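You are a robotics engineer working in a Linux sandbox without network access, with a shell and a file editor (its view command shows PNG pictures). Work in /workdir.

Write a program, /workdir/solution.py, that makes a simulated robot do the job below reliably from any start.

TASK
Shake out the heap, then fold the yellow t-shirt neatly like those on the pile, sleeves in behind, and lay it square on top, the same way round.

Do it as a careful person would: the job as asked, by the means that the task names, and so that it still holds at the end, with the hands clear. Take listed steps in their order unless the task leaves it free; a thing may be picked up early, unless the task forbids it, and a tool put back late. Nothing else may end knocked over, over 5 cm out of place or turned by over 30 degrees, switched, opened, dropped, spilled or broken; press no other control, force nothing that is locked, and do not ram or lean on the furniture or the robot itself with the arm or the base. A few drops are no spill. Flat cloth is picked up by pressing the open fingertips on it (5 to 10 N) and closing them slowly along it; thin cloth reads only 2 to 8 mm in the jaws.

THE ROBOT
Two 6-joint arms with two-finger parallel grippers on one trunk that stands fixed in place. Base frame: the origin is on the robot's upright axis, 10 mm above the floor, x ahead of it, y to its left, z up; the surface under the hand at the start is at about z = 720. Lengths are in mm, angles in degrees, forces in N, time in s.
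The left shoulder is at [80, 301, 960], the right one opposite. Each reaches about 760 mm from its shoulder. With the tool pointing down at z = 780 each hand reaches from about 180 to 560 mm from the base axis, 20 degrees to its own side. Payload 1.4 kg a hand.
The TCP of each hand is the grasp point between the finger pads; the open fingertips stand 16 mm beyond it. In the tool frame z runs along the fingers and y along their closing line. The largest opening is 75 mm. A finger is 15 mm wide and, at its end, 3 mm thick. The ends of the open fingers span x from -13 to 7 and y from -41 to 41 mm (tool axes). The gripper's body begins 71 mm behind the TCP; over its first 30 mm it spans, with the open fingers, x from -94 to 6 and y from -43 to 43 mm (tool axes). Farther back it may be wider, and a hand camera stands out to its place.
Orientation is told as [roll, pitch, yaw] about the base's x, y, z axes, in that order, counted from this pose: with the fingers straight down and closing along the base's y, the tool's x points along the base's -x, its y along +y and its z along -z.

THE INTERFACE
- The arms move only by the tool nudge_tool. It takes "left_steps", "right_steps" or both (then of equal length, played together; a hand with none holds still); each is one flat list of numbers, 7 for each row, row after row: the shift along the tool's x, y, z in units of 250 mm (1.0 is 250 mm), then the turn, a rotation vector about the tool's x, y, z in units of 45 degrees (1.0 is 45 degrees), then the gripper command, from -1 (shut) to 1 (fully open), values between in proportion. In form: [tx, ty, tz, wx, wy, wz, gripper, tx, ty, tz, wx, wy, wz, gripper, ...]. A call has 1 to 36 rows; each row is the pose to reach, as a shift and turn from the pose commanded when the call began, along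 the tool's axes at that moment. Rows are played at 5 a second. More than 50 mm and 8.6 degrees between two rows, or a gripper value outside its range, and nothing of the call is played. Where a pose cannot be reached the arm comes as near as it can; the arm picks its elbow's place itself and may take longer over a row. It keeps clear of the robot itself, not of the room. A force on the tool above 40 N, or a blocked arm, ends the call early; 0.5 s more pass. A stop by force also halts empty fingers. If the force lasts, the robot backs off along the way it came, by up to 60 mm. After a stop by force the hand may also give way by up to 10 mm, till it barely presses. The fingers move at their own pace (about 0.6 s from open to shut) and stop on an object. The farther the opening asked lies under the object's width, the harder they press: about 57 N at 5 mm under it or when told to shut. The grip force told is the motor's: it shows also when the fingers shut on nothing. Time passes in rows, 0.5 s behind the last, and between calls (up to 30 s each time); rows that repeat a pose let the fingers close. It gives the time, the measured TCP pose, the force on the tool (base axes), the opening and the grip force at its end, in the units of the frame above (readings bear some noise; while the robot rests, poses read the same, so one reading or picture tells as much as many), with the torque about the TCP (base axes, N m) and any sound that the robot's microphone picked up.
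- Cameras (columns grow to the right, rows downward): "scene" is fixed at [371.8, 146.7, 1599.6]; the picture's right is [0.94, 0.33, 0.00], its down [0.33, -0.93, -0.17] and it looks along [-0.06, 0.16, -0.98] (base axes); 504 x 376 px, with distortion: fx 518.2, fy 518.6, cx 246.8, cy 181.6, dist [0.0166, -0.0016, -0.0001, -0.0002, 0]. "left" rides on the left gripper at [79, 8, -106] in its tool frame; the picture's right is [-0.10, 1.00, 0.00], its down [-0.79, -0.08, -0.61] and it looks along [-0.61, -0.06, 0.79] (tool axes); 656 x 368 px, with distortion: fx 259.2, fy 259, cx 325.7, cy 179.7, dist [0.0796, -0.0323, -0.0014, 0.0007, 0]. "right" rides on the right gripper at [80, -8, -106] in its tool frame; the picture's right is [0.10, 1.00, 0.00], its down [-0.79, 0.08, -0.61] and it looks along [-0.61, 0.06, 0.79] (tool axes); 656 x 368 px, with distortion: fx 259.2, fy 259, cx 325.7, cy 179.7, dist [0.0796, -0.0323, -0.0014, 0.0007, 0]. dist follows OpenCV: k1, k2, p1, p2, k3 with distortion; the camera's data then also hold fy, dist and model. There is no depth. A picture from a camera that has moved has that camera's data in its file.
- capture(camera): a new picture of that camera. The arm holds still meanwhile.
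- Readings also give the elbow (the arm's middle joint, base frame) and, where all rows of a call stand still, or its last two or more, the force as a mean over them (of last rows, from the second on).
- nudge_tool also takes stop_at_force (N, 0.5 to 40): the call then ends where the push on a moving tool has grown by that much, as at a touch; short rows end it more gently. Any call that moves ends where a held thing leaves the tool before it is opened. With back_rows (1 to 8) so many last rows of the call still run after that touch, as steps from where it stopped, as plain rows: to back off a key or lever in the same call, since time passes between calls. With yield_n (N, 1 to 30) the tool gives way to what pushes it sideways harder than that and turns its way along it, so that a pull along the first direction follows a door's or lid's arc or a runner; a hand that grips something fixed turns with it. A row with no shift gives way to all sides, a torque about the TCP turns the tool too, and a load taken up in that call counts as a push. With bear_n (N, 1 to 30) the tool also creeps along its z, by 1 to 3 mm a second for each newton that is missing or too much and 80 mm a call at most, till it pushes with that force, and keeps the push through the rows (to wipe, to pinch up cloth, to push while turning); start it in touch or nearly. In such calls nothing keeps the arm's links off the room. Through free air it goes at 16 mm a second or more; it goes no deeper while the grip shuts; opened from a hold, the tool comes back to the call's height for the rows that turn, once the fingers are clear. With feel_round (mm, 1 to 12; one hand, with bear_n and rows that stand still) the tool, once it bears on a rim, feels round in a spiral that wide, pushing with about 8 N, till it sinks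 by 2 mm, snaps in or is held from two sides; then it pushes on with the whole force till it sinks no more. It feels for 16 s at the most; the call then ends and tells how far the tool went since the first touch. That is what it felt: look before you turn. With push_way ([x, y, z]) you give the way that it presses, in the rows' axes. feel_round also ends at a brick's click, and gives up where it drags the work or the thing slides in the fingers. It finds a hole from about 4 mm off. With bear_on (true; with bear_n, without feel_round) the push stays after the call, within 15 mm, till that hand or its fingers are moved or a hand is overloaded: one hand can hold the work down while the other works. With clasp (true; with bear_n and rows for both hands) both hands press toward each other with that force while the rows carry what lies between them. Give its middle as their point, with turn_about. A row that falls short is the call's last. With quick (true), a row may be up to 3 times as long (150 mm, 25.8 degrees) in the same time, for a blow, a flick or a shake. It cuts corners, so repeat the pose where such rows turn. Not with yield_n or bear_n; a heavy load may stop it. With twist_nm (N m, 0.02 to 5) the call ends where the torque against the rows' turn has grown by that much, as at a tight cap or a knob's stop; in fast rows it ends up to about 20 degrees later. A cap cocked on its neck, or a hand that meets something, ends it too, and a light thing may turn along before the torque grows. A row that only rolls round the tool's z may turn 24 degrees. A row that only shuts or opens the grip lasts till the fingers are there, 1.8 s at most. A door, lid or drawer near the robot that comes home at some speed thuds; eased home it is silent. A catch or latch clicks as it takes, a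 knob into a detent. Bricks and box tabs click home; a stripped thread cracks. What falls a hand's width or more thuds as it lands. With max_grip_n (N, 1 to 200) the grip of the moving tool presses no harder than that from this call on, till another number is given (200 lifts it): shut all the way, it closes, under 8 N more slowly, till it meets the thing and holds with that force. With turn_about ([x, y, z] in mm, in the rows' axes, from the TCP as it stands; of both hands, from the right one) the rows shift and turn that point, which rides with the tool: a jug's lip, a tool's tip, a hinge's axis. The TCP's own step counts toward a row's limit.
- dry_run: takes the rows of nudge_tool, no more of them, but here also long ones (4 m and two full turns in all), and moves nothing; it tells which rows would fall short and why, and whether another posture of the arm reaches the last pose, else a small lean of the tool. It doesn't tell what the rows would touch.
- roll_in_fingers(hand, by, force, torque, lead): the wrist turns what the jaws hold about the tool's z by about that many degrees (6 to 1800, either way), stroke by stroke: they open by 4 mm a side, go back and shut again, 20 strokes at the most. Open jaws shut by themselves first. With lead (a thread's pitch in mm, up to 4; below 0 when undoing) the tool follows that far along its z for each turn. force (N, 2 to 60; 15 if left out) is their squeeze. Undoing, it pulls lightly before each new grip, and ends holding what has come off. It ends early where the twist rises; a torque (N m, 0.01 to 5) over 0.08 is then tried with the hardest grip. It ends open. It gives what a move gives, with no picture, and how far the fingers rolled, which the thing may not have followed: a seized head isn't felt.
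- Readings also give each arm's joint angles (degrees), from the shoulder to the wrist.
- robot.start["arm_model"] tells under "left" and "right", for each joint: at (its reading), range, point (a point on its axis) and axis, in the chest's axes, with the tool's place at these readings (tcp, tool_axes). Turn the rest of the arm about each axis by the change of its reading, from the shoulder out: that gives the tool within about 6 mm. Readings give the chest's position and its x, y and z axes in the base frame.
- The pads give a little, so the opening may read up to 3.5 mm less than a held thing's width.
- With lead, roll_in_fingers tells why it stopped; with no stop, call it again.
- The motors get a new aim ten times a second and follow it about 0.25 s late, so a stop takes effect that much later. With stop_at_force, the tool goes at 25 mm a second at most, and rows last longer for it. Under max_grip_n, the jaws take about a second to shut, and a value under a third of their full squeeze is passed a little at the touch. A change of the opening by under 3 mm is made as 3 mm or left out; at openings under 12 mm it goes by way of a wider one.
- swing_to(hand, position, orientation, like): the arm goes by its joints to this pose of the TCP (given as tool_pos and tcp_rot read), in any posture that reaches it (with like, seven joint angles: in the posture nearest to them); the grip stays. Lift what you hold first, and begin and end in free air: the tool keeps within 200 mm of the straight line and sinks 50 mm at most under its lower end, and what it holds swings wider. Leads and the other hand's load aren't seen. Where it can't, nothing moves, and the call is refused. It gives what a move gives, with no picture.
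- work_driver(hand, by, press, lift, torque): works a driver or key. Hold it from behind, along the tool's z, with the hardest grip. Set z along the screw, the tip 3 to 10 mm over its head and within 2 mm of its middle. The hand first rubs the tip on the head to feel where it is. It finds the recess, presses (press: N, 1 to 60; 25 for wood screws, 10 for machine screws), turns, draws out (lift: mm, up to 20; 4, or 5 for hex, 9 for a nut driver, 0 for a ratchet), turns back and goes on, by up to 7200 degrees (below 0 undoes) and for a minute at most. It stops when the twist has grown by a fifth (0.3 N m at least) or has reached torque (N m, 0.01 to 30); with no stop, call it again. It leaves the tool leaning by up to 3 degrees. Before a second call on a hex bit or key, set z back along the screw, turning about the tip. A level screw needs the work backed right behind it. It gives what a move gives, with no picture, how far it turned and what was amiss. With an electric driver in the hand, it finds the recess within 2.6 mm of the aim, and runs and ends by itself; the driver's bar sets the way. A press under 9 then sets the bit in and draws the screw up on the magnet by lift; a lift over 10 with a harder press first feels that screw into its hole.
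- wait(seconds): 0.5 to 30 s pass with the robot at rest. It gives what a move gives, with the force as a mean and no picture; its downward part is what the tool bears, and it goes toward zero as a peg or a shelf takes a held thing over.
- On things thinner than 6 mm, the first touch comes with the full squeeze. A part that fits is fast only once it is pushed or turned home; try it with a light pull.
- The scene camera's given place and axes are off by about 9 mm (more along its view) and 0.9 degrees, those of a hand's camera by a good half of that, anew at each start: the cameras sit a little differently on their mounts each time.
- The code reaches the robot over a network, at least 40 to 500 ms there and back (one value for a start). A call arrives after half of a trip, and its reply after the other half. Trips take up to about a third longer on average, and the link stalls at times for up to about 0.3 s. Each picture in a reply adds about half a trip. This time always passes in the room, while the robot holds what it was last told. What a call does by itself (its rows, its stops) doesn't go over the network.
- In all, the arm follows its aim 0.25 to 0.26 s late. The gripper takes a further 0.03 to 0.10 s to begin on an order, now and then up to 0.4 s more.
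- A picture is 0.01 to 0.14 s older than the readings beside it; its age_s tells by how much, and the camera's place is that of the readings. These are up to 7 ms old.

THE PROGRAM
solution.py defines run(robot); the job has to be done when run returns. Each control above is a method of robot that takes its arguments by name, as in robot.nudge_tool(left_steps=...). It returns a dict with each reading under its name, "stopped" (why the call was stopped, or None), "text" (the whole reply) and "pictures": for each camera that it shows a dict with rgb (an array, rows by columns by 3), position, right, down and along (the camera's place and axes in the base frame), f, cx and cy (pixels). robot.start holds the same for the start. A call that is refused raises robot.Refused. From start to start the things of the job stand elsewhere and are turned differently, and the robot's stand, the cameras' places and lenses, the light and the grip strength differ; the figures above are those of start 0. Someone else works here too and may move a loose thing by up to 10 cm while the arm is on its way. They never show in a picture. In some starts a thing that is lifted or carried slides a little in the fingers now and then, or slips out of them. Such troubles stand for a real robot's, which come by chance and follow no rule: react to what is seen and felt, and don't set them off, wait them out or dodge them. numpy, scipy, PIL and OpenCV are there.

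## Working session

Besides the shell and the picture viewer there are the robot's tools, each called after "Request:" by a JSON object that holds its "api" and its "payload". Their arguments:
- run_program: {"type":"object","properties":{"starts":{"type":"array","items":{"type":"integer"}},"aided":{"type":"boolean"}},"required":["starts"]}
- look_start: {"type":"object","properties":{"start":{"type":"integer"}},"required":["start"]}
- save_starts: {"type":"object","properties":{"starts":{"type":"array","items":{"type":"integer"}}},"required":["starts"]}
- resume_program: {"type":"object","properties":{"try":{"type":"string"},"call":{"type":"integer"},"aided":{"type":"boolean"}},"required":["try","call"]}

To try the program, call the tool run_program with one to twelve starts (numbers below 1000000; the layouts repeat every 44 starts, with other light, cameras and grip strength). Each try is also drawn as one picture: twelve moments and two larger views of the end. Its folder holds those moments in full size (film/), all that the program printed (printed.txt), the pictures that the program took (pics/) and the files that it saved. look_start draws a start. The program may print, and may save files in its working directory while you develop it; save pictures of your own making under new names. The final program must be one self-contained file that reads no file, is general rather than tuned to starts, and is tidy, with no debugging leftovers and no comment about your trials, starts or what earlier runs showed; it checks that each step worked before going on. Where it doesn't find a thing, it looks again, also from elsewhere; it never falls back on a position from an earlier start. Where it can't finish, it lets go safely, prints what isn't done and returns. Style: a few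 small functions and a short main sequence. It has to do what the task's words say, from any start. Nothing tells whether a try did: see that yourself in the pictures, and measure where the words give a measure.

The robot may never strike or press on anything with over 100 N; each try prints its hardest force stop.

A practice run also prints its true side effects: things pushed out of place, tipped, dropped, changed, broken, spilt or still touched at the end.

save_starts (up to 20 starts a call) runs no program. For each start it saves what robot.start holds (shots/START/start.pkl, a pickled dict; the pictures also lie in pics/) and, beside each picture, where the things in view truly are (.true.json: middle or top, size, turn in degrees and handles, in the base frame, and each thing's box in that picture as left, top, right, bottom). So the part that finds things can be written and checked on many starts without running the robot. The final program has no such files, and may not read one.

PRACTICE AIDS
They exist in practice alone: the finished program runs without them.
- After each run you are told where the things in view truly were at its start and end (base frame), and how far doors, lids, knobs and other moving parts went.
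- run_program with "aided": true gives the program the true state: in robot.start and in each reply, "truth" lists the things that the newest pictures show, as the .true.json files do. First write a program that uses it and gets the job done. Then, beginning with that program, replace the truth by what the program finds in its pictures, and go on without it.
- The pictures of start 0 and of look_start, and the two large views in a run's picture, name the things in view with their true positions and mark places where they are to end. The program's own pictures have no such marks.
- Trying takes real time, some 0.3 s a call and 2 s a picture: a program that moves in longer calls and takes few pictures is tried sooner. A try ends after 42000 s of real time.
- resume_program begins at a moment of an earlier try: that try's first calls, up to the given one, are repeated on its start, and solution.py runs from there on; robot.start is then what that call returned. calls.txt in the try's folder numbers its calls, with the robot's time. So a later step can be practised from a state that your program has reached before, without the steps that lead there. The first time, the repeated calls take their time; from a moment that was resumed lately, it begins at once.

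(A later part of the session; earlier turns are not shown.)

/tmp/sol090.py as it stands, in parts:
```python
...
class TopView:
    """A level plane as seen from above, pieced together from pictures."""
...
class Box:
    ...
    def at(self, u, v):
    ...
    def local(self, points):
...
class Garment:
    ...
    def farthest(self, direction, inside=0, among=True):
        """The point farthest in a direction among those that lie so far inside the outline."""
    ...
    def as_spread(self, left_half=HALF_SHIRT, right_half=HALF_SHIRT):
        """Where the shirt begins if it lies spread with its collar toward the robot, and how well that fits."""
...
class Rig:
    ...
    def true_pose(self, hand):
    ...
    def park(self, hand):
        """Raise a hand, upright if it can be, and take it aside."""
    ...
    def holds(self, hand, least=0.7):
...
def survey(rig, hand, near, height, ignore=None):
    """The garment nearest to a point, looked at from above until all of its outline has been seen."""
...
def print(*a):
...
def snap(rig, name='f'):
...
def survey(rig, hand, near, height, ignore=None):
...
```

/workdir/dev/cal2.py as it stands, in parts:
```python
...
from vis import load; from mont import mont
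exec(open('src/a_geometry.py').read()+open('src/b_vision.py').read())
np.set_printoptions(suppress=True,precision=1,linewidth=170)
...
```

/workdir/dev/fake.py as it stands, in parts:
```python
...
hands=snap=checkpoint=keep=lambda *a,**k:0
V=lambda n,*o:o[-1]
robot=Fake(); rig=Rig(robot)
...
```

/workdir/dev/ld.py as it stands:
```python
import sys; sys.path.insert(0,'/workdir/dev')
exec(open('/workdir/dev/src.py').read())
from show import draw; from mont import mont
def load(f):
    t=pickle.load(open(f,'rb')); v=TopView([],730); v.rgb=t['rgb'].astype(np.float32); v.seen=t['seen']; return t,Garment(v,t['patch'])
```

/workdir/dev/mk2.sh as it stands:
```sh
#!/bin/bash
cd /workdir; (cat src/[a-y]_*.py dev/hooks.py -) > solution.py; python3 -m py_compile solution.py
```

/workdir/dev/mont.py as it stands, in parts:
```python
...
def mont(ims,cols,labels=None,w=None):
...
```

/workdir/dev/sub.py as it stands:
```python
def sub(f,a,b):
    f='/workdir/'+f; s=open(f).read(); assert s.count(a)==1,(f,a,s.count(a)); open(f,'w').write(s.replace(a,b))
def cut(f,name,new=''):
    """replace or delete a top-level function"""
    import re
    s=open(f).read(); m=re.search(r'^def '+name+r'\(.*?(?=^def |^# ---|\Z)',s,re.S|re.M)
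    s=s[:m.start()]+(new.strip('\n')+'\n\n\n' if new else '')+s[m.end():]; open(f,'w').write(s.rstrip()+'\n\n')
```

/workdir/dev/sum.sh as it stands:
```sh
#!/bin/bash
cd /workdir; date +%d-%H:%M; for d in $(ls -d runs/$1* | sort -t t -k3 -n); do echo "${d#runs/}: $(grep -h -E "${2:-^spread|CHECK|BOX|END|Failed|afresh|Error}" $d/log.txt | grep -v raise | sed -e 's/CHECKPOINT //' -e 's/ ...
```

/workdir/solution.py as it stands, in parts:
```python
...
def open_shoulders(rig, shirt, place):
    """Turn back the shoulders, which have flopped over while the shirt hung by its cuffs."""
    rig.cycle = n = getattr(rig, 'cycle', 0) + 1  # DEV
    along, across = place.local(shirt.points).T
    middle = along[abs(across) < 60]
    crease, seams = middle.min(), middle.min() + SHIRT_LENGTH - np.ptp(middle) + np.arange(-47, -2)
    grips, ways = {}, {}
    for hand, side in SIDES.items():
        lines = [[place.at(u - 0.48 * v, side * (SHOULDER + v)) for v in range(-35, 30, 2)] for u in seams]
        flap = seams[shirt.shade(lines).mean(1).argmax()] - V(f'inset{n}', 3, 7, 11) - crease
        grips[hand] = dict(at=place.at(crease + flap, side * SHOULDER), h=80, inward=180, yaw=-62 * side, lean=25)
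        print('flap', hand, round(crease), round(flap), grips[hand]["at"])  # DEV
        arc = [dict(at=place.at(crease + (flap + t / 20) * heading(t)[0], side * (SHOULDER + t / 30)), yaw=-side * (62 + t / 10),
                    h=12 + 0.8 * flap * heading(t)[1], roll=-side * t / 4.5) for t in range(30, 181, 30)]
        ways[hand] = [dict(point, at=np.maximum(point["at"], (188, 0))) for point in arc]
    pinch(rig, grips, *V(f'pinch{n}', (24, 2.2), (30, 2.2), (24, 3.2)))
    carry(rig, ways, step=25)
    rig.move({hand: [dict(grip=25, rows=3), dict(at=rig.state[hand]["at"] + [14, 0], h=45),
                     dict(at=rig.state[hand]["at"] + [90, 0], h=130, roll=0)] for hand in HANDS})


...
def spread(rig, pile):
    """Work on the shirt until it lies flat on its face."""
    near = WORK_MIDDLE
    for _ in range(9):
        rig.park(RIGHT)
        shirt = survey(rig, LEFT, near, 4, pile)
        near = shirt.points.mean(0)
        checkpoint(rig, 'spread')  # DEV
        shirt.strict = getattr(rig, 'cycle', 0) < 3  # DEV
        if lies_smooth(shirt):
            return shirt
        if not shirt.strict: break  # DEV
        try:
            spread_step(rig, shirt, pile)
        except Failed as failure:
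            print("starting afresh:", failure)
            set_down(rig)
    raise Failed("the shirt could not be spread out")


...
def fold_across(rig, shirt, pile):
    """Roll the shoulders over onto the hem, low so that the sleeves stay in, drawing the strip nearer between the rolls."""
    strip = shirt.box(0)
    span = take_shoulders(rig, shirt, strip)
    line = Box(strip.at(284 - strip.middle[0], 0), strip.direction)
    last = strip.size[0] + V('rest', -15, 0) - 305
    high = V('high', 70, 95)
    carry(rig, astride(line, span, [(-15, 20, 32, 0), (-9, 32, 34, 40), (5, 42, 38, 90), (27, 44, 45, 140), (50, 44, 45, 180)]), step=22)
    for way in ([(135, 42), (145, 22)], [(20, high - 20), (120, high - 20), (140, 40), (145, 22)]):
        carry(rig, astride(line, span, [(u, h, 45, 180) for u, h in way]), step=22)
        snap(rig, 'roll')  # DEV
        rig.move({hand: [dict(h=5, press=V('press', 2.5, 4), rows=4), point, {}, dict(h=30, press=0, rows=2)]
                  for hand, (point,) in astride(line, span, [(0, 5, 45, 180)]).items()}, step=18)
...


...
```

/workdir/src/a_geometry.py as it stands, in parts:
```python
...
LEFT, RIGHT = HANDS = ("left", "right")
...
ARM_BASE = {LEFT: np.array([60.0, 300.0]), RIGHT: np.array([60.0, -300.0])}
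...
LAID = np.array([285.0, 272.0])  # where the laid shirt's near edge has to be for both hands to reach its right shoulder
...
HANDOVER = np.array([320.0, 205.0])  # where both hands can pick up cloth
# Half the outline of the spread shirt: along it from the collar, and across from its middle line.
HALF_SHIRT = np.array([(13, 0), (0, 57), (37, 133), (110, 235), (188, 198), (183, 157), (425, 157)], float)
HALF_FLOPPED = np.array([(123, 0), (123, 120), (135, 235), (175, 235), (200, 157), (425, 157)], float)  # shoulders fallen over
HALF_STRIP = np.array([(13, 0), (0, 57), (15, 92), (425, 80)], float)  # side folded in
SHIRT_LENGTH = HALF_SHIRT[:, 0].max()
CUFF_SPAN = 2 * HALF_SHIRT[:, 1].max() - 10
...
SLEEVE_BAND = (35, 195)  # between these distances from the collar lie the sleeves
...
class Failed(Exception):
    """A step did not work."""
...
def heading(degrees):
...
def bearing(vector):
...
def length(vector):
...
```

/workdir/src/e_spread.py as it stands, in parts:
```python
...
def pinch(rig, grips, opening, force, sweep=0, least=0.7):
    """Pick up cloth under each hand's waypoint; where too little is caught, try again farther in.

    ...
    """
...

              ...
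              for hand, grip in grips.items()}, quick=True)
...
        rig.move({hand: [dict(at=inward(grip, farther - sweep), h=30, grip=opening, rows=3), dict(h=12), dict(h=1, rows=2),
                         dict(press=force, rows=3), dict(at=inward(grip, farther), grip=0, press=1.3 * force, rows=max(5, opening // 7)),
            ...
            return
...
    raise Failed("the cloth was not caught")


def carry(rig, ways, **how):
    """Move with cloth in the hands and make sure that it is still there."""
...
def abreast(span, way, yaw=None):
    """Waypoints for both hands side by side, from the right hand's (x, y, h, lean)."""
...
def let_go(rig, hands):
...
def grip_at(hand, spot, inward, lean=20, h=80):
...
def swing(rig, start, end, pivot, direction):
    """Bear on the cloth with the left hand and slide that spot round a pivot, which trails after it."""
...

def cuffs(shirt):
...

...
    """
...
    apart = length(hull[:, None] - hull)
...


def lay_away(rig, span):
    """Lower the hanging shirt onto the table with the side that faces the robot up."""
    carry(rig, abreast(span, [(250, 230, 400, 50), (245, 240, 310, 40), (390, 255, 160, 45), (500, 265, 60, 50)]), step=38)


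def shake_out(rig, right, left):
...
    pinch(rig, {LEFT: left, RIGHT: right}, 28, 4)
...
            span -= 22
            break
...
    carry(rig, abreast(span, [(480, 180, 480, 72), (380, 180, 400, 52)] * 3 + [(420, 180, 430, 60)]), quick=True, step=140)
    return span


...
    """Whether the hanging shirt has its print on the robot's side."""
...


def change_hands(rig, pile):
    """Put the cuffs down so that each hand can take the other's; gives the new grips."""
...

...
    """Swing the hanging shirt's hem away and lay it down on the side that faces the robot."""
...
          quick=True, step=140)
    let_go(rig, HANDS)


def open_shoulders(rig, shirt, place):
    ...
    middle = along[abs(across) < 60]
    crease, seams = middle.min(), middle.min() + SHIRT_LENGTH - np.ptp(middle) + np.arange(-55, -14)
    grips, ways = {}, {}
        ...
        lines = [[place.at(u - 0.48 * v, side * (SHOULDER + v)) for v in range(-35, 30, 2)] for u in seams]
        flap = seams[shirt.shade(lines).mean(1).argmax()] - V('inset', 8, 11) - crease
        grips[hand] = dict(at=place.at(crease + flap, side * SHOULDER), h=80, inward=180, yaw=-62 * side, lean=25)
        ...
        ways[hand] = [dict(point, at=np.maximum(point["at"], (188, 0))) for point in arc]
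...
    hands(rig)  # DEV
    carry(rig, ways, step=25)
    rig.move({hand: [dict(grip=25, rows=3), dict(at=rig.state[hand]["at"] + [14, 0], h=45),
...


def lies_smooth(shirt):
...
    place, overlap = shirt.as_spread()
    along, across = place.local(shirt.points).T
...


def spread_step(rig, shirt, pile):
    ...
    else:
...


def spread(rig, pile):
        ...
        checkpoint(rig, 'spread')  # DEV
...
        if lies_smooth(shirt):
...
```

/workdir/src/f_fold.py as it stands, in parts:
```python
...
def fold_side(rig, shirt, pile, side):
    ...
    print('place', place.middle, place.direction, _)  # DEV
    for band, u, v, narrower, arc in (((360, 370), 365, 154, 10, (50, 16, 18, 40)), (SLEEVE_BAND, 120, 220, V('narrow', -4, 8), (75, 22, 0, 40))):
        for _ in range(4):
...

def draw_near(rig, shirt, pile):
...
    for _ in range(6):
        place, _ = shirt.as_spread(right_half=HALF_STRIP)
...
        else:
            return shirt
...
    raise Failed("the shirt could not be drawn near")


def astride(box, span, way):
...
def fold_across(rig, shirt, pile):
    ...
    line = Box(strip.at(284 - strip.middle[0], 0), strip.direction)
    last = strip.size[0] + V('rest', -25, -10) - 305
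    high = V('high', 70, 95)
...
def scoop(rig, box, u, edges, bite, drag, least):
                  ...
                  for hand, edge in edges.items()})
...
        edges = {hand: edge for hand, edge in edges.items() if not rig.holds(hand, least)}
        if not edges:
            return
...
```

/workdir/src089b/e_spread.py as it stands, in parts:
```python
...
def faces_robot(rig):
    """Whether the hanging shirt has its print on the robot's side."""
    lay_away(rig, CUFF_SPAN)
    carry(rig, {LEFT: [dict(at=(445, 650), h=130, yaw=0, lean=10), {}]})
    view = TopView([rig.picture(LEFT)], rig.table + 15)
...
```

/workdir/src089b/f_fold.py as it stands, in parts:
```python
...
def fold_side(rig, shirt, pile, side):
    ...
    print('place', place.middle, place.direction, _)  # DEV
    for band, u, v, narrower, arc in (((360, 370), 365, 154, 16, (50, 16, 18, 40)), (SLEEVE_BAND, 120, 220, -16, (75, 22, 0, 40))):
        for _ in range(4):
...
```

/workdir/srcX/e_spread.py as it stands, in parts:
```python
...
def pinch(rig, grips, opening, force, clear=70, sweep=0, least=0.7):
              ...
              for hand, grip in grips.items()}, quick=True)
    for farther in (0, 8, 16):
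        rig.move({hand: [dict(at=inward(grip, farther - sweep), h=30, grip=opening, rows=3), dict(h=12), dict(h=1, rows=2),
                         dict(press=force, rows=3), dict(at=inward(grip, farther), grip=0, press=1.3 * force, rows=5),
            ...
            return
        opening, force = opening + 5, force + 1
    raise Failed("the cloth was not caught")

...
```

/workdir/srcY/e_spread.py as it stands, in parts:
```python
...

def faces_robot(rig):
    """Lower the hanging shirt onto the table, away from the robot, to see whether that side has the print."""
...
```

```bash
cd /workdir && python3 - <<'E'
import sys; sys.path.insert(0,'dev')
from sub import *
cut('src/e_spread.py','cuffs','''
def cuffs(shirt):
    """Grips for what are most likely the cuffs; the right hand's comes first.

    They are the side ends of an open shirt and the far ends of a heap. A shirt laid out by other points has one farthest away.
    """
    hull = cv2.convexHull(shirt.points[shirt.points[:, 0] > 215].astype(np.float32))[:, 0]
    apart = length(hull[:, None] - hull)
    first = apart.max(1).argmax() if shirt.area < 55000 else hull[:, 0].argmax()
    ends = hull[[first, apart[first].argmax()]]
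    for half in (HALF_SHIRT, HALF_FLOPPED):
        place, overlap = shirt.as_spread(half, half)
        if overlap > 0.8:
            ends = [hull[np.argmax(hull @ heading(place.direction + turn))] for turn in (-105, 105)]
    near, far = sorted(ends, key=lambda end: length(end - ARM_BASE[RIGHT]))
    return [grip_at(hand, shirt.farthest(bearing(end - other), 12, length(shirt.points - end) < 80), bearing(other - end), h=150)
            for hand, end, other in ((RIGHT, near, far), (LEFT, far, near))]
''')
cut('src/e_spread.py','shake_out','''
def shake_out(rig, right, left):
    """Lift the shirt by two grips, stretch it until it holds the hands back, and shake it; gives their distance."""
    pinch(rig, {LEFT: left, RIGHT: right}, 28, 4)
    span = np.clip(length(left["at"] - right["at"]), 220, CUFF_SPAN - 100)
    carry(rig, {hand: [dict(h=150, lean=42)] + way for hand, way in abreast(span, [(420, 180, 430, 60)]).items()})
    for span in np.linspace(span, CUFF_SPAN, 5)[1:]:
        carry(rig, abreast(span, [(420, 180, 430, 60)]), step=30)
        if length(rig.true_pose(LEFT)[0] - rig.true_pose(RIGHT)[0]) < span - 22:
            span -= 22
            break
    print('span', round(span))  # DEV
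    carry(rig, abreast(span, [(480, 180, 480, 72), (380, 180, 400, 52)] * 3 + [(420, 180, 430, 60)]), quick=True, step=140)
    return span
''')
cut('src/e_spread.py','lay_out','''
def lay_out(rig, span):
    """Swing the hanging shirt's hem away and lay it down on the side that faces the robot."""
    carry(rig, abreast(span, [(470, 155, 395, 72)] * 6), step=20)
    carry(rig, abreast(span, [(525, 155, 395, 80), (580, 155, 395, 88), (580, 155, 395, 88), (578, 155, 325, 80), (545, 155, 235, 66),
                              (495, 155, 165, 54), (445, 155, 115, 45), (397, 155, 82, 40), (352, 153, 62, 36), (313, 152, 54, 30)]),
          quick=True, step=140)
    let_go(rig, HANDS)
''')
sub('src/e_spread.py','''        shake_out(rig, right, left)
        if not faces_robot(rig):
            shake_out(rig, *change_hands(rig, pile))
        lay_out(rig)
''','''        span = shake_out(rig, right, left)
        if span > CUFF_SPAN - 60 and not faces_robot(rig, span):
            span = shake_out(rig, *change_hands(rig, pile))
        lay_out(rig, span)
''')
sub('src/e_spread.py','def faces_robot(rig):','def faces_robot(rig, span):')
sub('src/e_spread.py','    lay_away(rig, CUFF_SPAN)\n','    lay_away(rig, span)\n')
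cut('src/e_spread.py','lies_smooth','''
def lies_smooth(shirt):
    """Whether the shirt lies open at full length on its face, collar toward the robot."""
    place, overlap = shirt.as_spread()
    along, across = place.local(shirt.points).T
    if overlap > 0.87: print('spread', place.middle.round(), round(place.direction), round(overlap, 2), [round(np.ptp(along[abs(across - v) < 25])) for v in (-70, 70)])  # DEV
    return (overlap > 0.87 and not shirt.face_up and abs(place.direction) < 25
            and all(np.ptp(along[abs(across - v) < 25]) > SHIRT_LENGTH - 45 for v in (-70, 70)))
''')
sub('src/e_spread.py',"shirt.strict = getattr(rig, 'cycle', 0) < 3  # DEV","shirt.strict = getattr(rig, 'cycle', 0) < 1 and _ < 4  # DEV")
sub('src/e_spread.py',"np.arange(-47, -2)","np.arange(-55, -14)")
sub('src/e_spread.py',"V(f'inset{n}', 3, 7, 11)","V('inset', 8, 11)")
sub('src/e_spread.py',"    pinch(rig, grips, *V(f'pinch{n}', (24, 2.2), (30, 2.2), (24, 3.2)))\n","    pinch(rig, grips, 26, 2.8)\n    hands(rig)  # DEV\n")
sub('src/e_spread.py',"    for farther in (0, 8, 16):\n","    for farther in (0, 12, 24):\n")
sub('src/e_spread.py',"        opening, force = opening + 5, force + 1\n","        hands(rig, grips)  # DEV\n        opening, force = opening + 4, force + 0.7\n")
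cut('src/f_fold.py','draw_near','''
def draw_near(rig, shirt, pile):
    """Swing the half folded shirt, one end after the other, to where both hands reach it."""
    for _ in range(6):
        place, _ = shirt.as_spread(right_half=HALF_STRIP)
        collar, hem = place.at(10, 0), place.at(415, 0)
        print('near', collar.round(), hem.round(), round(_, 2))  # DEV
        if hem[1] > max(STRIP_Y + 35, collar[1] - 40):
            start, end, pivot = place.at(315, -45), hem, collar
        elif collar[1] > STRIP_Y + 15:
            start, end, pivot = place.at(110, -45), collar, hem
        else:
            return shirt
        rise = np.degrees(np.arcsin(np.clip((STRIP_Y - pivot[1]) / length(end - pivot), -0.7, 0.7)))
        turn = np.sign(end[0] - pivot[0]) * rise - place.direction
        swing(rig, start, pivot + length(start - pivot) * heading(bearing(start - pivot) + turn), pivot, place.direction)
        shirt = survey(rig, LEFT, (collar + hem) / 2 - [0, 80], 6, pile)
    raise Failed("the shirt could not be drawn near")
''')
sub('src/a_geometry.py','HANDOVER = np','STRIP_Y = 285.0  # where both hands reach a folded strip\nHANDOVER = np')
sub('src/f_fold.py',"365, 154, 16, (50, 16, 18, 40)), (SLEEVE_BAND, 120, 220, -16,","365, 154, 10, (50, 16, 18, 40)), (SLEEVE_BAND, 120, 220, V('narrow', -4, 8),")
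sub('src/f_fold.py',"        edges = {hand: edge for hand, edge in edges.items() if not rig.holds(hand, least)}\n","        hands(rig, edges); snap(rig, 'scoop')  # DEV\n        edges = {hand: edge for hand, edge in edges.items() if not rig.holds(hand, least)}\n")
sub('src/f_fold.py',"V('rest', -15, 0)","V('rest', -25, -10)")
E
python3 dev/fake.py <<'E'
robot.verbose=0
rig.park(LEFT); rig.park(RIGHT); robot.verbose=1
s=shake_out(rig,grip_at(RIGHT,np.array([345.,260]),30,h=150),grip_at(LEFT,np.array([515.,355]),210,h=150)); lay_out(rig,240)
E
dev/mk2.sh < dev/main.py
```

```text
rows 10 gap 59@8 camh 108 camx 282 l [507. 354. 792.] lean 10..20 r [340. 250. 792.] lean 10..38
rows 17 gap 62@0 camh 44 camx 278 l [507. 354. 759.] lean 17..20 r [340. 250. 759.] lean 28..33
rows 11 gap 32@2 camh 111 camx 280 l [ 406.  395. 1174.] lean 25..60 r [ 411.  167. 1173.] lean 32..65
rows 3 gap 195@0 camh 416 camx 999 l [ 406.  455. 1174.] lean 60..60 r [ 411.  167. 1173.] lean 65..65
rows 3 gap 234@0 camh 416 camx 999 l [ 406.  515. 1174.] lean 60..60 r [ 411.  167. 1173.] lean 65..65
rows 3 gap 249@2 camh 416 camx 999 l [ 406.  575. 1174.] lean 60..60 r [ 411.  167. 1173.] lean 65..65
rows 3 gap 250@0 camh 416 camx 999 l [ 406.  635. 1174.] lean 60..60 r [ 411.  167. 1173.] lean 65..65
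span 460
rows 12 gap 239@2 camh 406 camx 999 l [ 406.  635. 1174.] lean 52..72 r [ 411.  167. 1173.] lean 57..80
rows 20 gap 191@14 camh 364 camx 999 l [ 455.  389. 1137.] lean 61..72 r [ 459.  143. 1137.] lean 64..72
rows 10 gap 143@9 camh 118 camx 197 l [304. 388. 801.] lean 25..88 r [308. 143. 801.] lean 30..88
rows 5 gap 143@2 camh 124 camx 189 l [303. 388. 861.] lean 25..30 r [308. 143. 861.] lean 30..30
```

Request:
{"api": "run_program", "payload": {"starts": [0,1,3,4,5,6,8,11,15,17], "aided": true}}

```text
start 0: the program ran to its end; ended at 300 s after 205 calls; force stops 0; side effects: gift tee is still touched; picture: runs/091_start0/film.png
truly, at the start (base frame, mm): yellow t-shirt middle [441.0, 305.0, 752.0], its own corners (two of the hem, then the upper outer ends) [[438.0, 384.0, 722.0], [445.0, 312.0, 722.0], [341.0, 258.0, 721.0], [519.0, 358.0, 721.0]], the middle of its top edge [416.0, 222.0, 725.0], 20% lying open; folded yellow t-shirt middle [356.0, -78.0, 752.0], turned -105.0 degrees; folded yellow t-shirt middle [366.0, -79.0, 730.0], turned -108.0 degrees
truly, at the end (base frame, mm): yellow t-shirt middle [387.0, 291.0, 729.0], its own corners (two of the hem, then the upper outer ends) [[598.0, 313.0, 736.0], [592.0, 297.0, 742.0], [299.0, 342.0, 734.0], [306.0, 237.0, 737.0]], the middle of its top edge [196.0, 273.0, 724.0], 47% lying open; folded yellow t-shirt middle [356.0, -78.0, 752.0], turned -105.0 degrees; folded yellow t-shirt middle [366.0, -79.0, 730.0], turned -108.0 degrees
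CRASH

start 1: the program ran to its end; ended at 173 s after 129 calls; force stops 0; side effects: none; picture: runs/091_start1/film.png
truly, at the start (base frame, mm): yellow t-shirt middle [437.0, 291.0, 756.0], its own corners (two of the hem, then the upper outer ends) [[437.0, 370.0, 726.0], [442.0, 298.0, 726.0], [336.0, 248.0, 726.0], [517.0, 341.0, 726.0]], the middle of its top edge [409.0, 209.0, 730.0], 20% lying open; folded yellow t-shirt middle [367.0, -92.0, 756.0], turned -95.0 degrees; folded yellow t-shirt middle [377.0, -91.0, 735.0], turned -97.0 degrees
truly, at the end (base frame, mm): yellow t-shirt middle [338.0, 385.0, 729.0], its own corners (two of the hem, then the upper outer ends) [[552.0, 548.0, 730.0], [559.0, 230.0, 729.0], [284.0, 175.0, 737.0], [247.0, 600.0, 730.0]], the middle of its top edge [190.0, 370.0, 750.0], 89% lying open; folded yellow t-shirt middle [367.0, -92.0, 756.0], turned -95.0 degrees; folded yellow t-shirt middle [377.0, -91.0, 735.0], turned -97.0 degrees
CRASH

start 3: the program ran to its end; ended at 168 s after 135 calls; force stops 0; side effects: none; picture: runs/091_start3/film.png
truly, at the start (base frame, mm): yellow t-shirt middle [459.0, 178.0, 757.0], its own corners (two of the hem, then the upper outer ends) [[459.0, 257.0, 726.0], [464.0, 184.0, 726.0], [358.0, 134.0, 726.0], [539.0, 227.0, 726.0]], the middle of its top edge [431.0, 95.0, 730.0], 20% lying open; folded yellow t-shirt middle [391.0, -192.0, 756.0], turned -77.0 degrees; folded yellow t-shirt middle [401.0, -181.0, 735.0], turned -80.0 degrees
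truly, at the end (base frame, mm): yellow t-shirt middle [321.0, 379.0, 727.0], its own corners (two of the hem, then the upper outer ends) [[537.0, 545.0, 733.0], [548.0, 227.0, 727.0], [251.0, 155.0, 737.0], [214.0, 603.0, 737.0]], the middle of its top edge [164.0, 360.0, 687.0], 91% lying open; folded yellow t-shirt middle [391.0, -192.0, 756.0], turned -77.0 degrees; folded yellow t-shirt middle [401.0, -181.0, 735.0], turned -80.0 degrees
CRASH

start 4: the program ran to its end; ended at 401 s after 214 calls; force stops 1, the hardest at 40 N; side effects: gift tee is still touched; picture: runs/091_start4/film.png
truly, at the start (base frame, mm): yellow t-shirt middle [438.0, 285.0, 759.0], its own corners (two of the hem, then the upper outer ends) [[433.0, 364.0, 729.0], [442.0, 292.0, 729.0], [340.0, 235.0, 728.0], [514.0, 340.0, 728.0]], the middle of its top edge [416.0, 201.0, 732.0], 20% lying open; folded yellow t-shirt middle [342.0, -133.0, 758.0], turned -87.0 degrees; folded yellow t-shirt middle [353.0, -128.0, 737.0], turned -90.0 degrees
truly, at the end (base frame, mm): yellow t-shirt middle [420.0, 296.0, 736.0], its own corners (two of the hem, then the upper outer ends) [[634.0, 325.0, 745.0], [597.0, 302.0, 744.0], [334.0, 341.0, 740.0], [328.0, 235.0, 744.0]], the middle of its top edge [233.0, 286.0, 729.0], 46% lying open; folded yellow t-shirt middle [353.0, -128.0, 737.0], turned -90.0 degrees; folded yellow t-shirt middle [342.0, -133.0, 758.0], turned -87.0 degrees
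CRASH

start 5: the program ran to its end; ended at 289 s after 214 calls; force stops 0; side effects: gift tee is still touched; picture: runs/091_start5/film.png
truly, at the start (base frame, mm): yellow t-shirt middle [407.0, 230.0, 769.0], its own corners (two of the hem, then the upper outer ends) [[403.0, 309.0, 739.0], [412.0, 237.0, 739.0], [309.0, 182.0, 739.0], [484.0, 285.0, 739.0]], the middle of its top edge [384.0, 147.0, 743.0], 20% lying open; folded yellow t-shirt middle [347.0, -103.0, 769.0], turned -89.0 degrees; folded yellow t-shirt middle [357.0, -99.0, 748.0], turned -91.0 degrees
truly, at the end (base frame, mm): yellow t-shirt middle [393.0, 292.0, 747.0], its own corners (two of the hem, then the upper outer ends) [[604.0, 311.0, 758.0], [589.0, 308.0, 748.0], [321.0, 337.0, 751.0], [296.0, 236.0, 747.0]], the middle of its top edge [204.0, 278.0, 740.0], 45% lying open; folded yellow t-shirt middle [357.0, -99.0, 748.0], turned -91.0 degrees; folded yellow t-shirt middle [347.0, -103.0, 769.0], turned -89.0 degrees
CRASH

start 6: the program ran to its end; ended at 436 s after 276 calls; force stops 0; side effects: none; picture: runs/091_start6/film.png
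truly, at the start (base frame, mm): yellow t-shirt middle [460.0, 333.0, 769.0], its own corners (two of the hem, then the upper outer ends) [[453.0, 412.0, 739.0], [464.0, 340.0, 739.0], [363.0, 282.0, 738.0], [535.0, 390.0, 738.0]], the middle of its top edge [439.0, 249.0, 742.0], 20% lying open; folded yellow t-shirt middle [385.0, -64.0, 769.0], turned -95.0 degrees; folded yellow t-shirt middle [395.0, -67.0, 747.0], turned -97.0 degrees
truly, at the end (base frame, mm): yellow t-shirt middle [350.0, -70.0, 796.0], its own corners (two of the hem, then the upper outer ends) [[292.0, -51.0, 781.0], [417.0, -100.0, 780.0], [362.0, -72.0, 786.0], [317.0, -38.0, 784.0]], the middle of its top edge [469.0, -69.0, 781.0], 29% lying open

start 8: the program ran to its end; ended at 172 s after 141 calls; force stops 0; side effects: none; picture: runs/091_start8/film.png
truly, at the start (base frame, mm): yellow t-shirt middle [431.0, 269.0, 753.0], its own corners (two of the hem, then the upper outer ends) [[432.0, 349.0, 723.0], [436.0, 276.0, 722.0], [330.0, 226.0, 722.0], [512.0, 319.0, 722.0]], the middle of its top edge [404.0, 187.0, 726.0], 20% lying open; folded yellow t-shirt middle [322.0, -106.0, 752.0], turned -67.0 degrees; folded yellow t-shirt middle [329.0, -102.0, 731.0], turned -69.0 degrees
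truly, at the end (base frame, mm): yellow t-shirt middle [258.0, 368.0, 730.0], its own corners (two of the hem, then the upper outer ends) [[482.0, 386.0, 725.0], [310.0, 179.0, 723.0], [214.0, 182.0, 737.0], [240.0, 595.0, 724.0]], the middle of its top edge [221.0, 412.0, 729.0], 64% lying open; folded yellow t-shirt middle [322.0, -106.0, 752.0], turned -67.0 degrees
CRASH

start 11: the program ran to its end; ended at 305 s after 212 calls; force stops 1, the hardest at 40 N; side effects: gift tee is still touched; picture: runs/091_start11/film.png
truly, at the start (base frame, mm): yellow t-shirt middle [403.0, 302.0, 754.0], its own corners (two of the hem, then the upper outer ends) [[399.0, 381.0, 724.0], [408.0, 309.0, 723.0], [305.0, 252.0, 723.0], [480.0, 357.0, 723.0]], the middle of its top edge [381.0, 218.0, 727.0], 20% lying open; folded yellow t-shirt middle [312.0, -91.0, 753.0], turned -94.0 degrees; folded yellow t-shirt middle [322.0, -92.0, 732.0], turned -97.0 degrees; laundry basket middle [651.0, 4.0, 765.0], turned -94.0 degrees
truly, at the end (base frame, mm): yellow t-shirt middle [399.0, 298.0, 732.0], its own corners (two of the hem, then the upper outer ends) [[613.0, 310.0, 743.0], [595.0, 305.0, 733.0], [326.0, 352.0, 732.0], [318.0, 256.0, 735.0]], the middle of its top edge [217.0, 295.0, 724.0], 44% lying open; folded yellow t-shirt middle [322.0, -92.0, 732.0], turned -97.0 degrees; folded yellow t-shirt middle [312.0, -91.0, 753.0], turned -94.0 degrees
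CRASH

start 15: the program ran to its end; ended at 304 s after 214 calls; force stops 0; side effects: gift tee is still touched; picture: runs/091_start15/film.png
truly, at the start (base frame, mm): yellow t-shirt middle [413.0, 278.0, 755.0], its own corners (two of the hem, then the upper outer ends) [[410.0, 357.0, 725.0], [418.0, 284.0, 725.0], [314.0, 230.0, 724.0], [491.0, 331.0, 724.0]], the middle of its top edge [389.0, 194.0, 728.0], 20% lying open; folded yellow t-shirt middle [303.0, -72.0, 755.0], turned -107.0 degrees; folded yellow t-shirt middle [313.0, -71.0, 733.0], turned -110.0 degrees
truly, at the end (base frame, mm): yellow t-shirt middle [400.0, 292.0, 731.0], its own corners (two of the hem, then the upper outer ends) [[608.0, 317.0, 747.0], [604.0, 292.0, 742.0], [307.0, 353.0, 737.0], [314.0, 234.0, 736.0]], the middle of its top edge [205.0, 283.0, 725.0], 48% lying open; folded yellow t-shirt middle [313.0, -71.0, 733.0], turned -110.0 degrees; folded yellow t-shirt middle [303.0, -72.0, 755.0], turned -107.0 degrees
CRASH

start 17: the program ran to its end; ended at 207 s after 166 calls; force stops 0; side effects: none; picture: runs/091_start17/film.png
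truly, at the start (base frame, mm): yellow t-shirt middle [433.0, 193.0, 757.0], its own corners (two of the hem, then the upper outer ends) [[430.0, 272.0, 726.0], [438.0, 199.0, 726.0], [334.0, 146.0, 726.0], [511.0, 245.0, 726.0]], the middle of its top edge [409.0, 109.0, 730.0], 20% lying open; folded yellow t-shirt middle [351.0, -211.0, 756.0], turned -79.0 degrees; folded yellow t-shirt middle [362.0, -199.0, 735.0], turned -82.0 degrees
truly, at the end (base frame, mm): yellow t-shirt middle [309.0, 385.0, 730.0], its own corners (two of the hem, then the upper outer ends) [[529.0, 543.0, 730.0], [524.0, 225.0, 729.0], [242.0, 170.0, 728.0], [237.0, 596.0, 728.0]], the middle of its top edge [156.0, 372.0, 752.0], 87% lying open; folded yellow t-shirt middle [351.0, -211.0, 756.0], turned -79.0 degrees; folded yellow t-shirt middle [362.0, -199.0, 735.0], turned -82.0 degrees
CRASH
```

```bash
cd /workdir && W=62 dev/sum.sh 091 'VAR|BOX|Failed|afresh|again|Error|^END|^spread|^flap|^near|CHECKPOINT (across|lay)' | cut -c1-600; for s in 0 4 5 11 15; do grep -A12 'CHECKPOINT across' runs/091_start$s/log.txt | grep '^\[' | cut -c1-230 | tail -3; echo; done; python3 dev/grid.py 091 spread,right,sides 2.9 250 250 10
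```

```text
04-22:09
091_start0: inset 11;flap left 122 84 [367. 479.1];flap right 122 91 [370.5 269. ];spread [136. 378.] 2 0.93 [402, 430];narrow 8;near [237. 466.] [642. 469.] 0.95;near [244. 476.] [604. 292.] 0.94;near [202. 292.] [607. 300.] 0.95;BOX sides [412. 296.] 1 [415. 169.] (0.47, 41);across 198;Failed: right hand out of reach, approached as far as the arm ;
091_start1: inset 11;flap left 123 89 [378.6 497.1];flap right 123 94 [384.8 287.1];spread [130. 383.] 2 0.9 [376, 383];Failed: the shirt could not be spread out;
091_start3: inset 11;flap left 124 90 [361.8 484.6];flap right 124 91 [366.8 274.7];spread [132. 373.] 2 0.89 [394, 380];Failed: the shirt could not be spread out;
091_start4: inset 11;flap left 123 100 [381.8 480.7];flap right 123 103 [385.3 270.7];spread [139. 385.] 0 0.92 [408, 430];narrow 8;near [234. 442.] [639. 465.] 0.94;near [251. 454.] [623. 296.] 0.92;near [221. 293.] [626. 304.] 0.91;BOX sides [428. 291.] 1 [415. 176.] (0.47, 47);across 207;Failed: stopped in row 17 (right hand): the force on the tool ;
091_start5: inset 8;flap left 123 85 [355.5 477.8];flap right 123 91 [365.7 267.9];spread [131. 372.] 2 0.92 [384, 423];narrow 8;near [237. 447.] [642. 471.] 0.95;near [241. 458.] [610. 291.] 0.95;near [208. 290.] [613. 306.] 0.96;BOX sides [418. 296.] 3 [408. 163.] (0.45, 31);across 205;Failed: right hand out of reach, approached as far as the arm ;
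091_start6: inset 8;flap left 122 95 [373.2 482.7];flap right 122 91 [373.6 272.7];spread [146. 382.] 0 0.95 [404, 418];narrow 8;near [243. 453.] [648. 458.] 0.95;near [246. 468.] [618. 306.] 0.94;near [222. 285.] [626. 315.] 0.95;BOX sides [437. 295.] 3 [402. 165.] (0.45, 44);across 201;rest -10;high 70;press 4;BOX across [304. 287.] -2 [210. 191.] (0.27, 54);lay 235;from 68;taut 10;pitch 0;END [-10.7 -1.2] 10 [ 5.5 28.3] [-11.4 -2.8];
091_start8: inset 8;flap left 123 97 [374.7 474.5];flap right 123 99 [370.6 264.5];Failed: the shirt could not be spread out;
091_start11: inset 8;flap left 124 94 [369.1 491.9];flap right 124 97 [365.7 282. ];spread [130. 393.] 0 0.95 [388, 422];narrow -4;near [240. 468.] [645. 487.] 0.96;near [247. 479.] [607. 293.] 0.94;near [205. 295.] [609. 302.] 0.94;BOX sides [417. 296.] -1 [401. 167.] (0.45, 34);across 205;Failed: stopped in row 17 (right hand): the force on the tool ;
091_start15: inset 11;flap left 122 93 [370.9 481.7];flap right 122 89 [370.8 271.6];spread [134. 375.] 2 0.92 [392, 434];narrow 8;near [235. 456.] [640. 468.] 0.94;near [243. 468.] [608. 293.] 0.93;near [203. 294.] [608. 299.] 0.95;BOX sides [411. 295.] 0 [418. 170.] (0.48, 34);across 207;Failed: right hand out of reach, approached as far as the arm ;
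091_start17: trying again: stopped in row 15 (right hand): the arm was bloc;inset 11;flap left 122 91 [367.6 482.7];flap right 122 96 [364.7 272.7];spread [113. 389.] 0 0.87 [362, 384];Failed: the shirt could not be spread out;
[201 t=294 w=2109] L [234 350   9] l-1 e[-1  0  1] g2.8 
[202 t=298 w=2167] R [240 231  76] l-1 e[3 3 4] g59.9 
[203 t=299 w=2183] R [240 231  75] l-1 e[ 3 -7 63] g59.6  right hand out of reach, approached as far as the arm can: row 1 (row 1: the arm would meet the robot's body; short by 3.0 mm and 0.0 degrees)

[210 t=390 w=2444] L [251 345   8] l0 e[0 1 0] g3.6 
[211 t=394 w=2488] R [254 216  58] l1 e[  0  -4 -10] g59.5 
[212 t=398 w=2535] R [255 224   9] l0 e[ 1 -6 -3] g4.2 stopped in row 17 (right hand): the force on the tool passed its limit at 40 N (the readings are from after the stop); the commanded pose is now the measured one

[208 t=282 w=2146] L [243 349   8] l0 e[0 0 0] g3.4 
[209 t=285 w=2196] R [250 224  52] l-0 e[1 1 3] g59.9  right hand out of reach, approached as far as the arm can: row 13 (row 13: the arm would meet the robot's body; short by 3.0 mm and 0.0 degrees)
[212 t=288 w=2263] R [251 224  48] l-0 e[  3 -14  45] g59.9  right hand out of reach, approached as far as the arm can: row 2 (row 2: the arm would meet the robot's body; short by 4.0 mm and 0.0 degrees)

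[208 t=296 w=2077] L [251 363   8] l-0 e[1 1 0] g3.5 
[209 t=299 w=2121] R [245 229  57] l2 e[ -3  -7 -11] g60.0 
[210 t=303 w=2202] R [247 239  11] l0 e[-1 -7 -1] g2.5 stopped in row 17 (right hand): the force on the tool passed its limit at 40 N (the readings are from after the stop); the commanded pose is now the measured one

[210 t=296 w=1991] L [233 354  10] l-0 e[-1  2  2] g4.8 
[211 t=300 w=2047] R [234 240  69] l0 e[ 0  2 -2] g59.6 
[212 t=302 w=2084] R [235 239  31] l-1 e[ 1 -8 19] g59.4  right hand out of reach, approached as far as the arm can: row 8 (row 8: the arm would meet the robot's body; short by 4.0 mm and 0.0 degrees)
```

View /workdir/view/a.png

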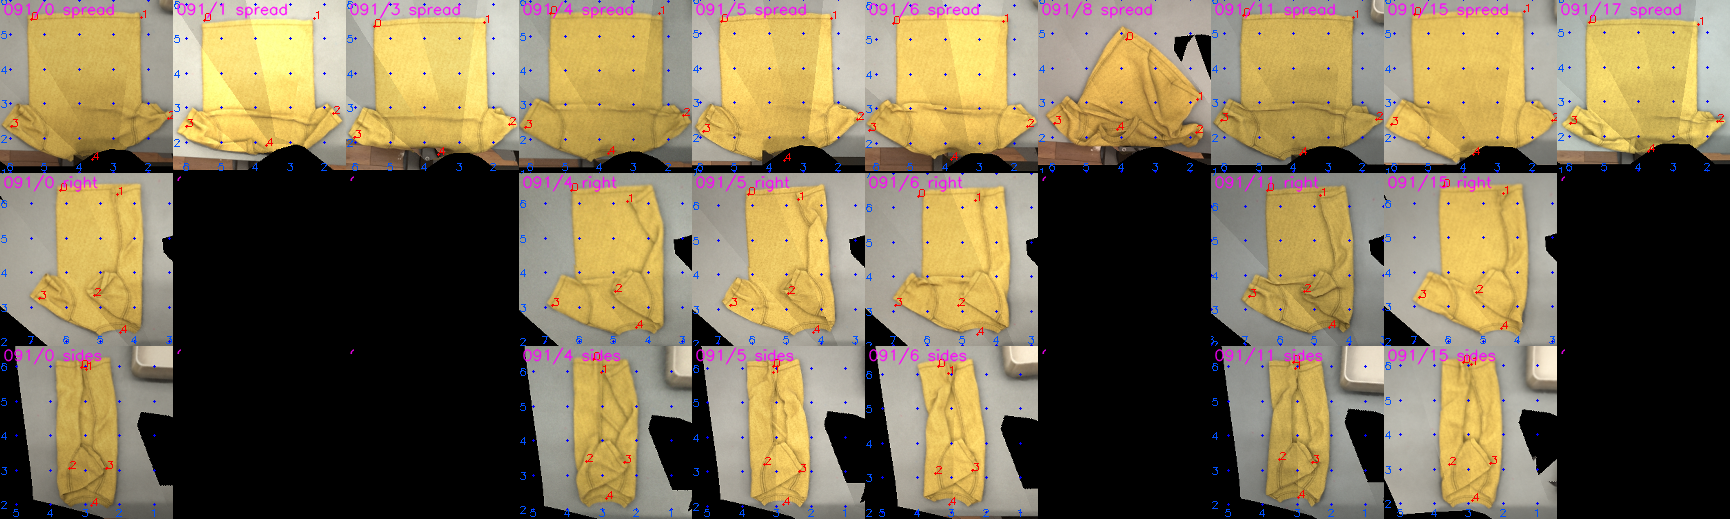

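```bash
cd /workdir; grep -A8 '^flap right' runs/091_start8/log.txt | grep '^\[' | head -4| cut -c1-120; grep -B3 'trying again' runs/091_start17/log.txt | cut -c1-260; for s in 0 1 3 4 5 6 11 15 17; do grep -A2 '^flap right' runs/091_start$s/log.txt | tail -1 | cut -c1-120; done; sed -n '/CHECKPOINT across/,$p' runs/091_start6/log.txt | grep -v -E 'l-?[0-9]+ e.*g7[45]\.. *$|^pile|VAR' | cut -c1-190; python3 dev/stereo.py 091_start6 across,end 2; python3 - <<'E'
exec(open('dev/ld.py').read())
import glob,re
d='runs/091_start8'; L=open(d+'/log.txt').read()
G=[np.array(list(map(float,m.split()))) for m in re.findall(r'flap \w+ \d+ \d+ \[(.*?)\]',L)][:2]
f=sorted(glob.glob(d+'/*_spread.top'))[-2]; n=int(f.split('/')[-1][:3])
P=[pickle.load(open(x,'rb')) for x in sorted(glob.glob(d+'/*_spread_left.pkl')) if n-8<=int(x.split('/')[-1][:3])<=n]
v=TopView(P,P[0]['zt']+10,(270,130),(450,430),0.9); im=v.rgb.astype(np.uint8)[...,::-1].copy()
for g in G: cv2.circle(im,tuple(int(a) for a in ((g-v.low)/v.cell)[::-1]),3,(0,0,255),-1)
fs=sorted(glob.glob(d+'/*.hand.png'))+sorted(glob.glob('runs/091_start6/*.hand.png'))
fs2=sorted(glob.glob('runs/091_start6/*_over_scene.png'))
a=mont([im[::-1,::-1]]+[cv2.imread(f) for f in fs],5,['8']+[f[14:-9] for f in fs]); b=mont([cv2.imread('view/b.png')]+[cv2.imread(f) for f in fs2],3,['','over','down'])
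cv2.imwrite('view/a.png',mont([a,b],1,['','']))
E
```

```text
[127 t=153 w=1240] L [377 473  55] l25 e[ 2 -1  6] g25.6 R [369 263  49] l40 e[-2 -2 -2] g26.2 
[128 t=157 w=1319] L [371 470  12] l25 e[-4 -4 -4] g2.7 R [368 268  19] l40 e[-2  3  0] g2.1 
[131 t=160 w=1392] L [187 485  14] l10 e[-1 -1  1] g2.5 R [188 267  24] l41 e[0 3 7] g1.9 
[132 t=163 w=1448] L [278 487 135] l23 e[ 0  0 -1] g24.5 R [280 260 128] l35 e[ 2 -4 -7] g25.3 
[30 t=28 w=34] R [ 291 -481  243] l10 e[ 1 -1  1] g74.9 
right found 12
[31 t=31 w=38] L [ 264 -277  172] l-22 e[-8 -1 -1] g74.9 stopped in row 15 (right hand): the arm was blocked (upper arm on the other arm); the commanded pose is now the measured one
trying again: stopped in row 15 (right hand): the arm was blocked (upper arm on the other arm); the commanded pose is now the measured one
[113 t=149 w=1035] L [366 478  13] l25 e[-1 -2 -3] g2.2 R [369 270  15] l39 e[-2  1 -3] g2.0 
[114 t=153 w=995] L [375 496  12] l25 e[-4 -1 -5] g2.3 R [383 288  15] l43 e[-2  0 -4] g1.8 
[120 t=150 w=1031] L [359 483  12] l25 e[-3 -2 -4] g2.6 R [365 277  14] l40 e[-2  2 -4] g2.4 
[114 t=193 w=1215] L [380 478  14] l25 e[-1 -3 -3] g2.1 R [385 273  16] l41 e[-1  2 -2] g1.6 
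[120 t=142 w=1073] L [352 476  13] l25 e[-3 -2 -3] g2.8 R [366 270  13] l38 e[ 0  2 -5] g2.0 
[114 t=158 w=1018] L [370 481  12] l25 e[-3 -2 -4] g1.6 R [370 274  18] l39 e[-3  1 -1] g1.8 
[118 t=150 w=1003] L [366 491  12] l25 e[-3 -1 -4] g2.5 R [363 283  15] l40 e[-3  1 -3] g2.0 
[118 t=150 w=937] L [369 478  13] l25 e[-2 -4 -4] g2.4 R [369 272  12] l37 e[-2  0 -6] g2.0 
[151 t=189 w=1074] L [365 480  12] l25 e[-3 -3 -4] g2.5 R [362 273  13] l37 e[-3  0 -5] g2.2 
CHECKPOINT across 201
[202 t=307 w=2058] L [263 363  54] l-1 e[-1 -2  0] g59.9 
[203 t=312 w=2109] L [265 357  12] l-0 e[0 2 0] g3.8 
[204 t=313 w=2130] L [266 354  11] l-0 e[1 0 3] g3.8 
[205 t=317 w=2188] R [272 221  43] l0 e[ 1 -3 -6] g59.8 
[206 t=322 w=2309] R [272 233  10] l-0 e[ 2 -1 -2] g4.0 
[207 t=323 w=2339] R [271 233   7] l-1 e[ 1  0 -1] g4.0 
[208 t=330 w=2458] L [330 359  47] l-21 e[-1  0  1] g3.4 R [337 224  49] l2 e[0 2 4] g4.0 
[209 t=333 w=2493] L [424 363  27] l-27 e[-2 -1  2] g3.4 R [430 229  27] l1 e[-2  2  5] g4.0 
[210] own [[597, 332, 749], [580, 305, 766], [382, 320, 756], [364, 282, 751], [442, 302, 743]] open 0.3 top 63
[211 t=337 w=2559] L [286 355  32] l-17 e[ 5 -1  0] g3.4 R [288 219  26] l-0 e[ 1 -1 -4] g4.0 
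[212] own [[470, 315, 748], [453, 289, 766], [252, 309, 758], [236, 270, 749], [312, 292, 751]] open 0.31 top 63
[213 t=341 w=2598] L [423 364  27] l-27 e[-3  0  1] g3.4 R [431 228  25] l1 e[-1  1  3] g4.0 
[214] own [[477, 313, 748], [463, 290, 759], [356, 308, 743], [311, 301, 745], [446, 305, 758]] open 0.25 top 57
[215 t=346 w=2656] L [285 356  32] l-17 e[ 4 -1  0] g3.4 R [288 218  27] l-0 e[ 1 -2 -3] g4.0 
[216] own [[348, 303, 749], [330, 277, 761], [227, 299, 743], [184, 293, 742], [314, 294, 755]] open 0.25 top 58
[217 t=348 w=2688] L [363 361  18] l-24 e[0 0 3] g3.4 R [372 227  20] l1 e[2 3 8] g4.0 
[218 t=352 w=2713] L [362 410  89] l-18 e[ 1 -2 -2] g20.5 R [370 171  83] l-1 e[-2 -1 -6] g20.2 
[225] survey across area 40556 print 0.312 ([[364, 298], [347, 273], [289, 291], [239, 310], [391, 297]], 0.27, 54)
BOX across [304. 287.] -2 [210. 191.] (0.27, 54)
CHECKPOINT lay 235
[240] survey lay area 36816 print 0.326 ([[364, 298], [347, 273], [289, 291], [239, 310], [391, 297]], 0.27, 54)
hang 153 length 221
[242 t=385 w=2781] L [355 353  12] l-0 e[1 1 0] g3.6 R [349 219  13] l-1 e[-1 -1  2] g6.5 
[245] own [[363, 295, 748], [345, 271, 751], [289, 289, 743], [239, 308, 746], [391, 290, 739]] open 0.25 top 54
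[246 t=391 w=2868] L [354 344  13] l-0 e[ 0 -1  1] g4.3 
[248] own [[363, 297, 748], [345, 273, 751], [288, 289, 743], [238, 308, 746], [390, 294, 740]] open 0.25 top 55
[249 t=397 w=2938] L [356 336  13] l-0 e[2 0 1] g6.7 
[251] own [[363, 291, 750], [344, 272, 752], [288, 288, 743], [238, 308, 746], [390, 292, 739]] open 0.24 top 55
[252 t=401 w=3000] L [306 348 244] l14 e[ 2  1 -2] g4.9 R [300 212 237] l-0 e[ 1  0 -7] g6.5 
[253 t=406 w=3116] L [289   5 245] l-0 e[-1  1  0] g4.9 R [ 277 -130  244] l-0 e[2 1 0] g6.5 
[254 t=408 w=3146] L [290   4 215] l-0 e[0 0 1] g4.9 R [ 276 -131  216] l0 e[0 0 1] g6.5 
[255] own [[291, -49, 780], [289, -109, 913], [245, -72, 890], [269, -31, 853], [318, -53, 923]] open 0.17 top 259
[256 t=413 w=3226] L [437 -11  63] l1 e[2 0 5] g4.9 R [ 422 -146   61] l1 e[2 1 3] g6.3 
[257] own [[292, -51, 782], [418, -101, 780], [363, -73, 786], [317, -38, 783], [468, -68, 781]] open 0.28 top 105
[258 t=416 w=3268] L [440  40 135] l-1 e[ 0  0 -5] g40.0 R [ 413 -198  138] l-1 e[-2  0 -3] g40.3 
[265] survey lay area 42452 print 0.268 ([[292, -51], [417, -100], [362, -72], [317, -38], [469, -69]], 0.29, 101)
CHECKPOINT end 276
[276] survey end area 42452 print 0.268 ([[292, -51], [417, -100], [362, -72], [317, -38], [469, -69]], 0.29, 101)
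END [-10.7  -1.2] 10 [ 5.5 28.3] [-11.4  -2.8]
TRUE corners [[-138, 69], [-95, -109], [99, -69], [80, 76]] own [[-93, 4, 2], [35, -33, 1], [-22, -9, 7], [-70, 19, 5], [84, 2, 2]] top 48.0 0.29
091/6 across h[18, 30, 42, 74]
091/6 end h[12, 24, 32, 46] u[-128, 114] v[-117, 99] 242x216 fill 0.70
```

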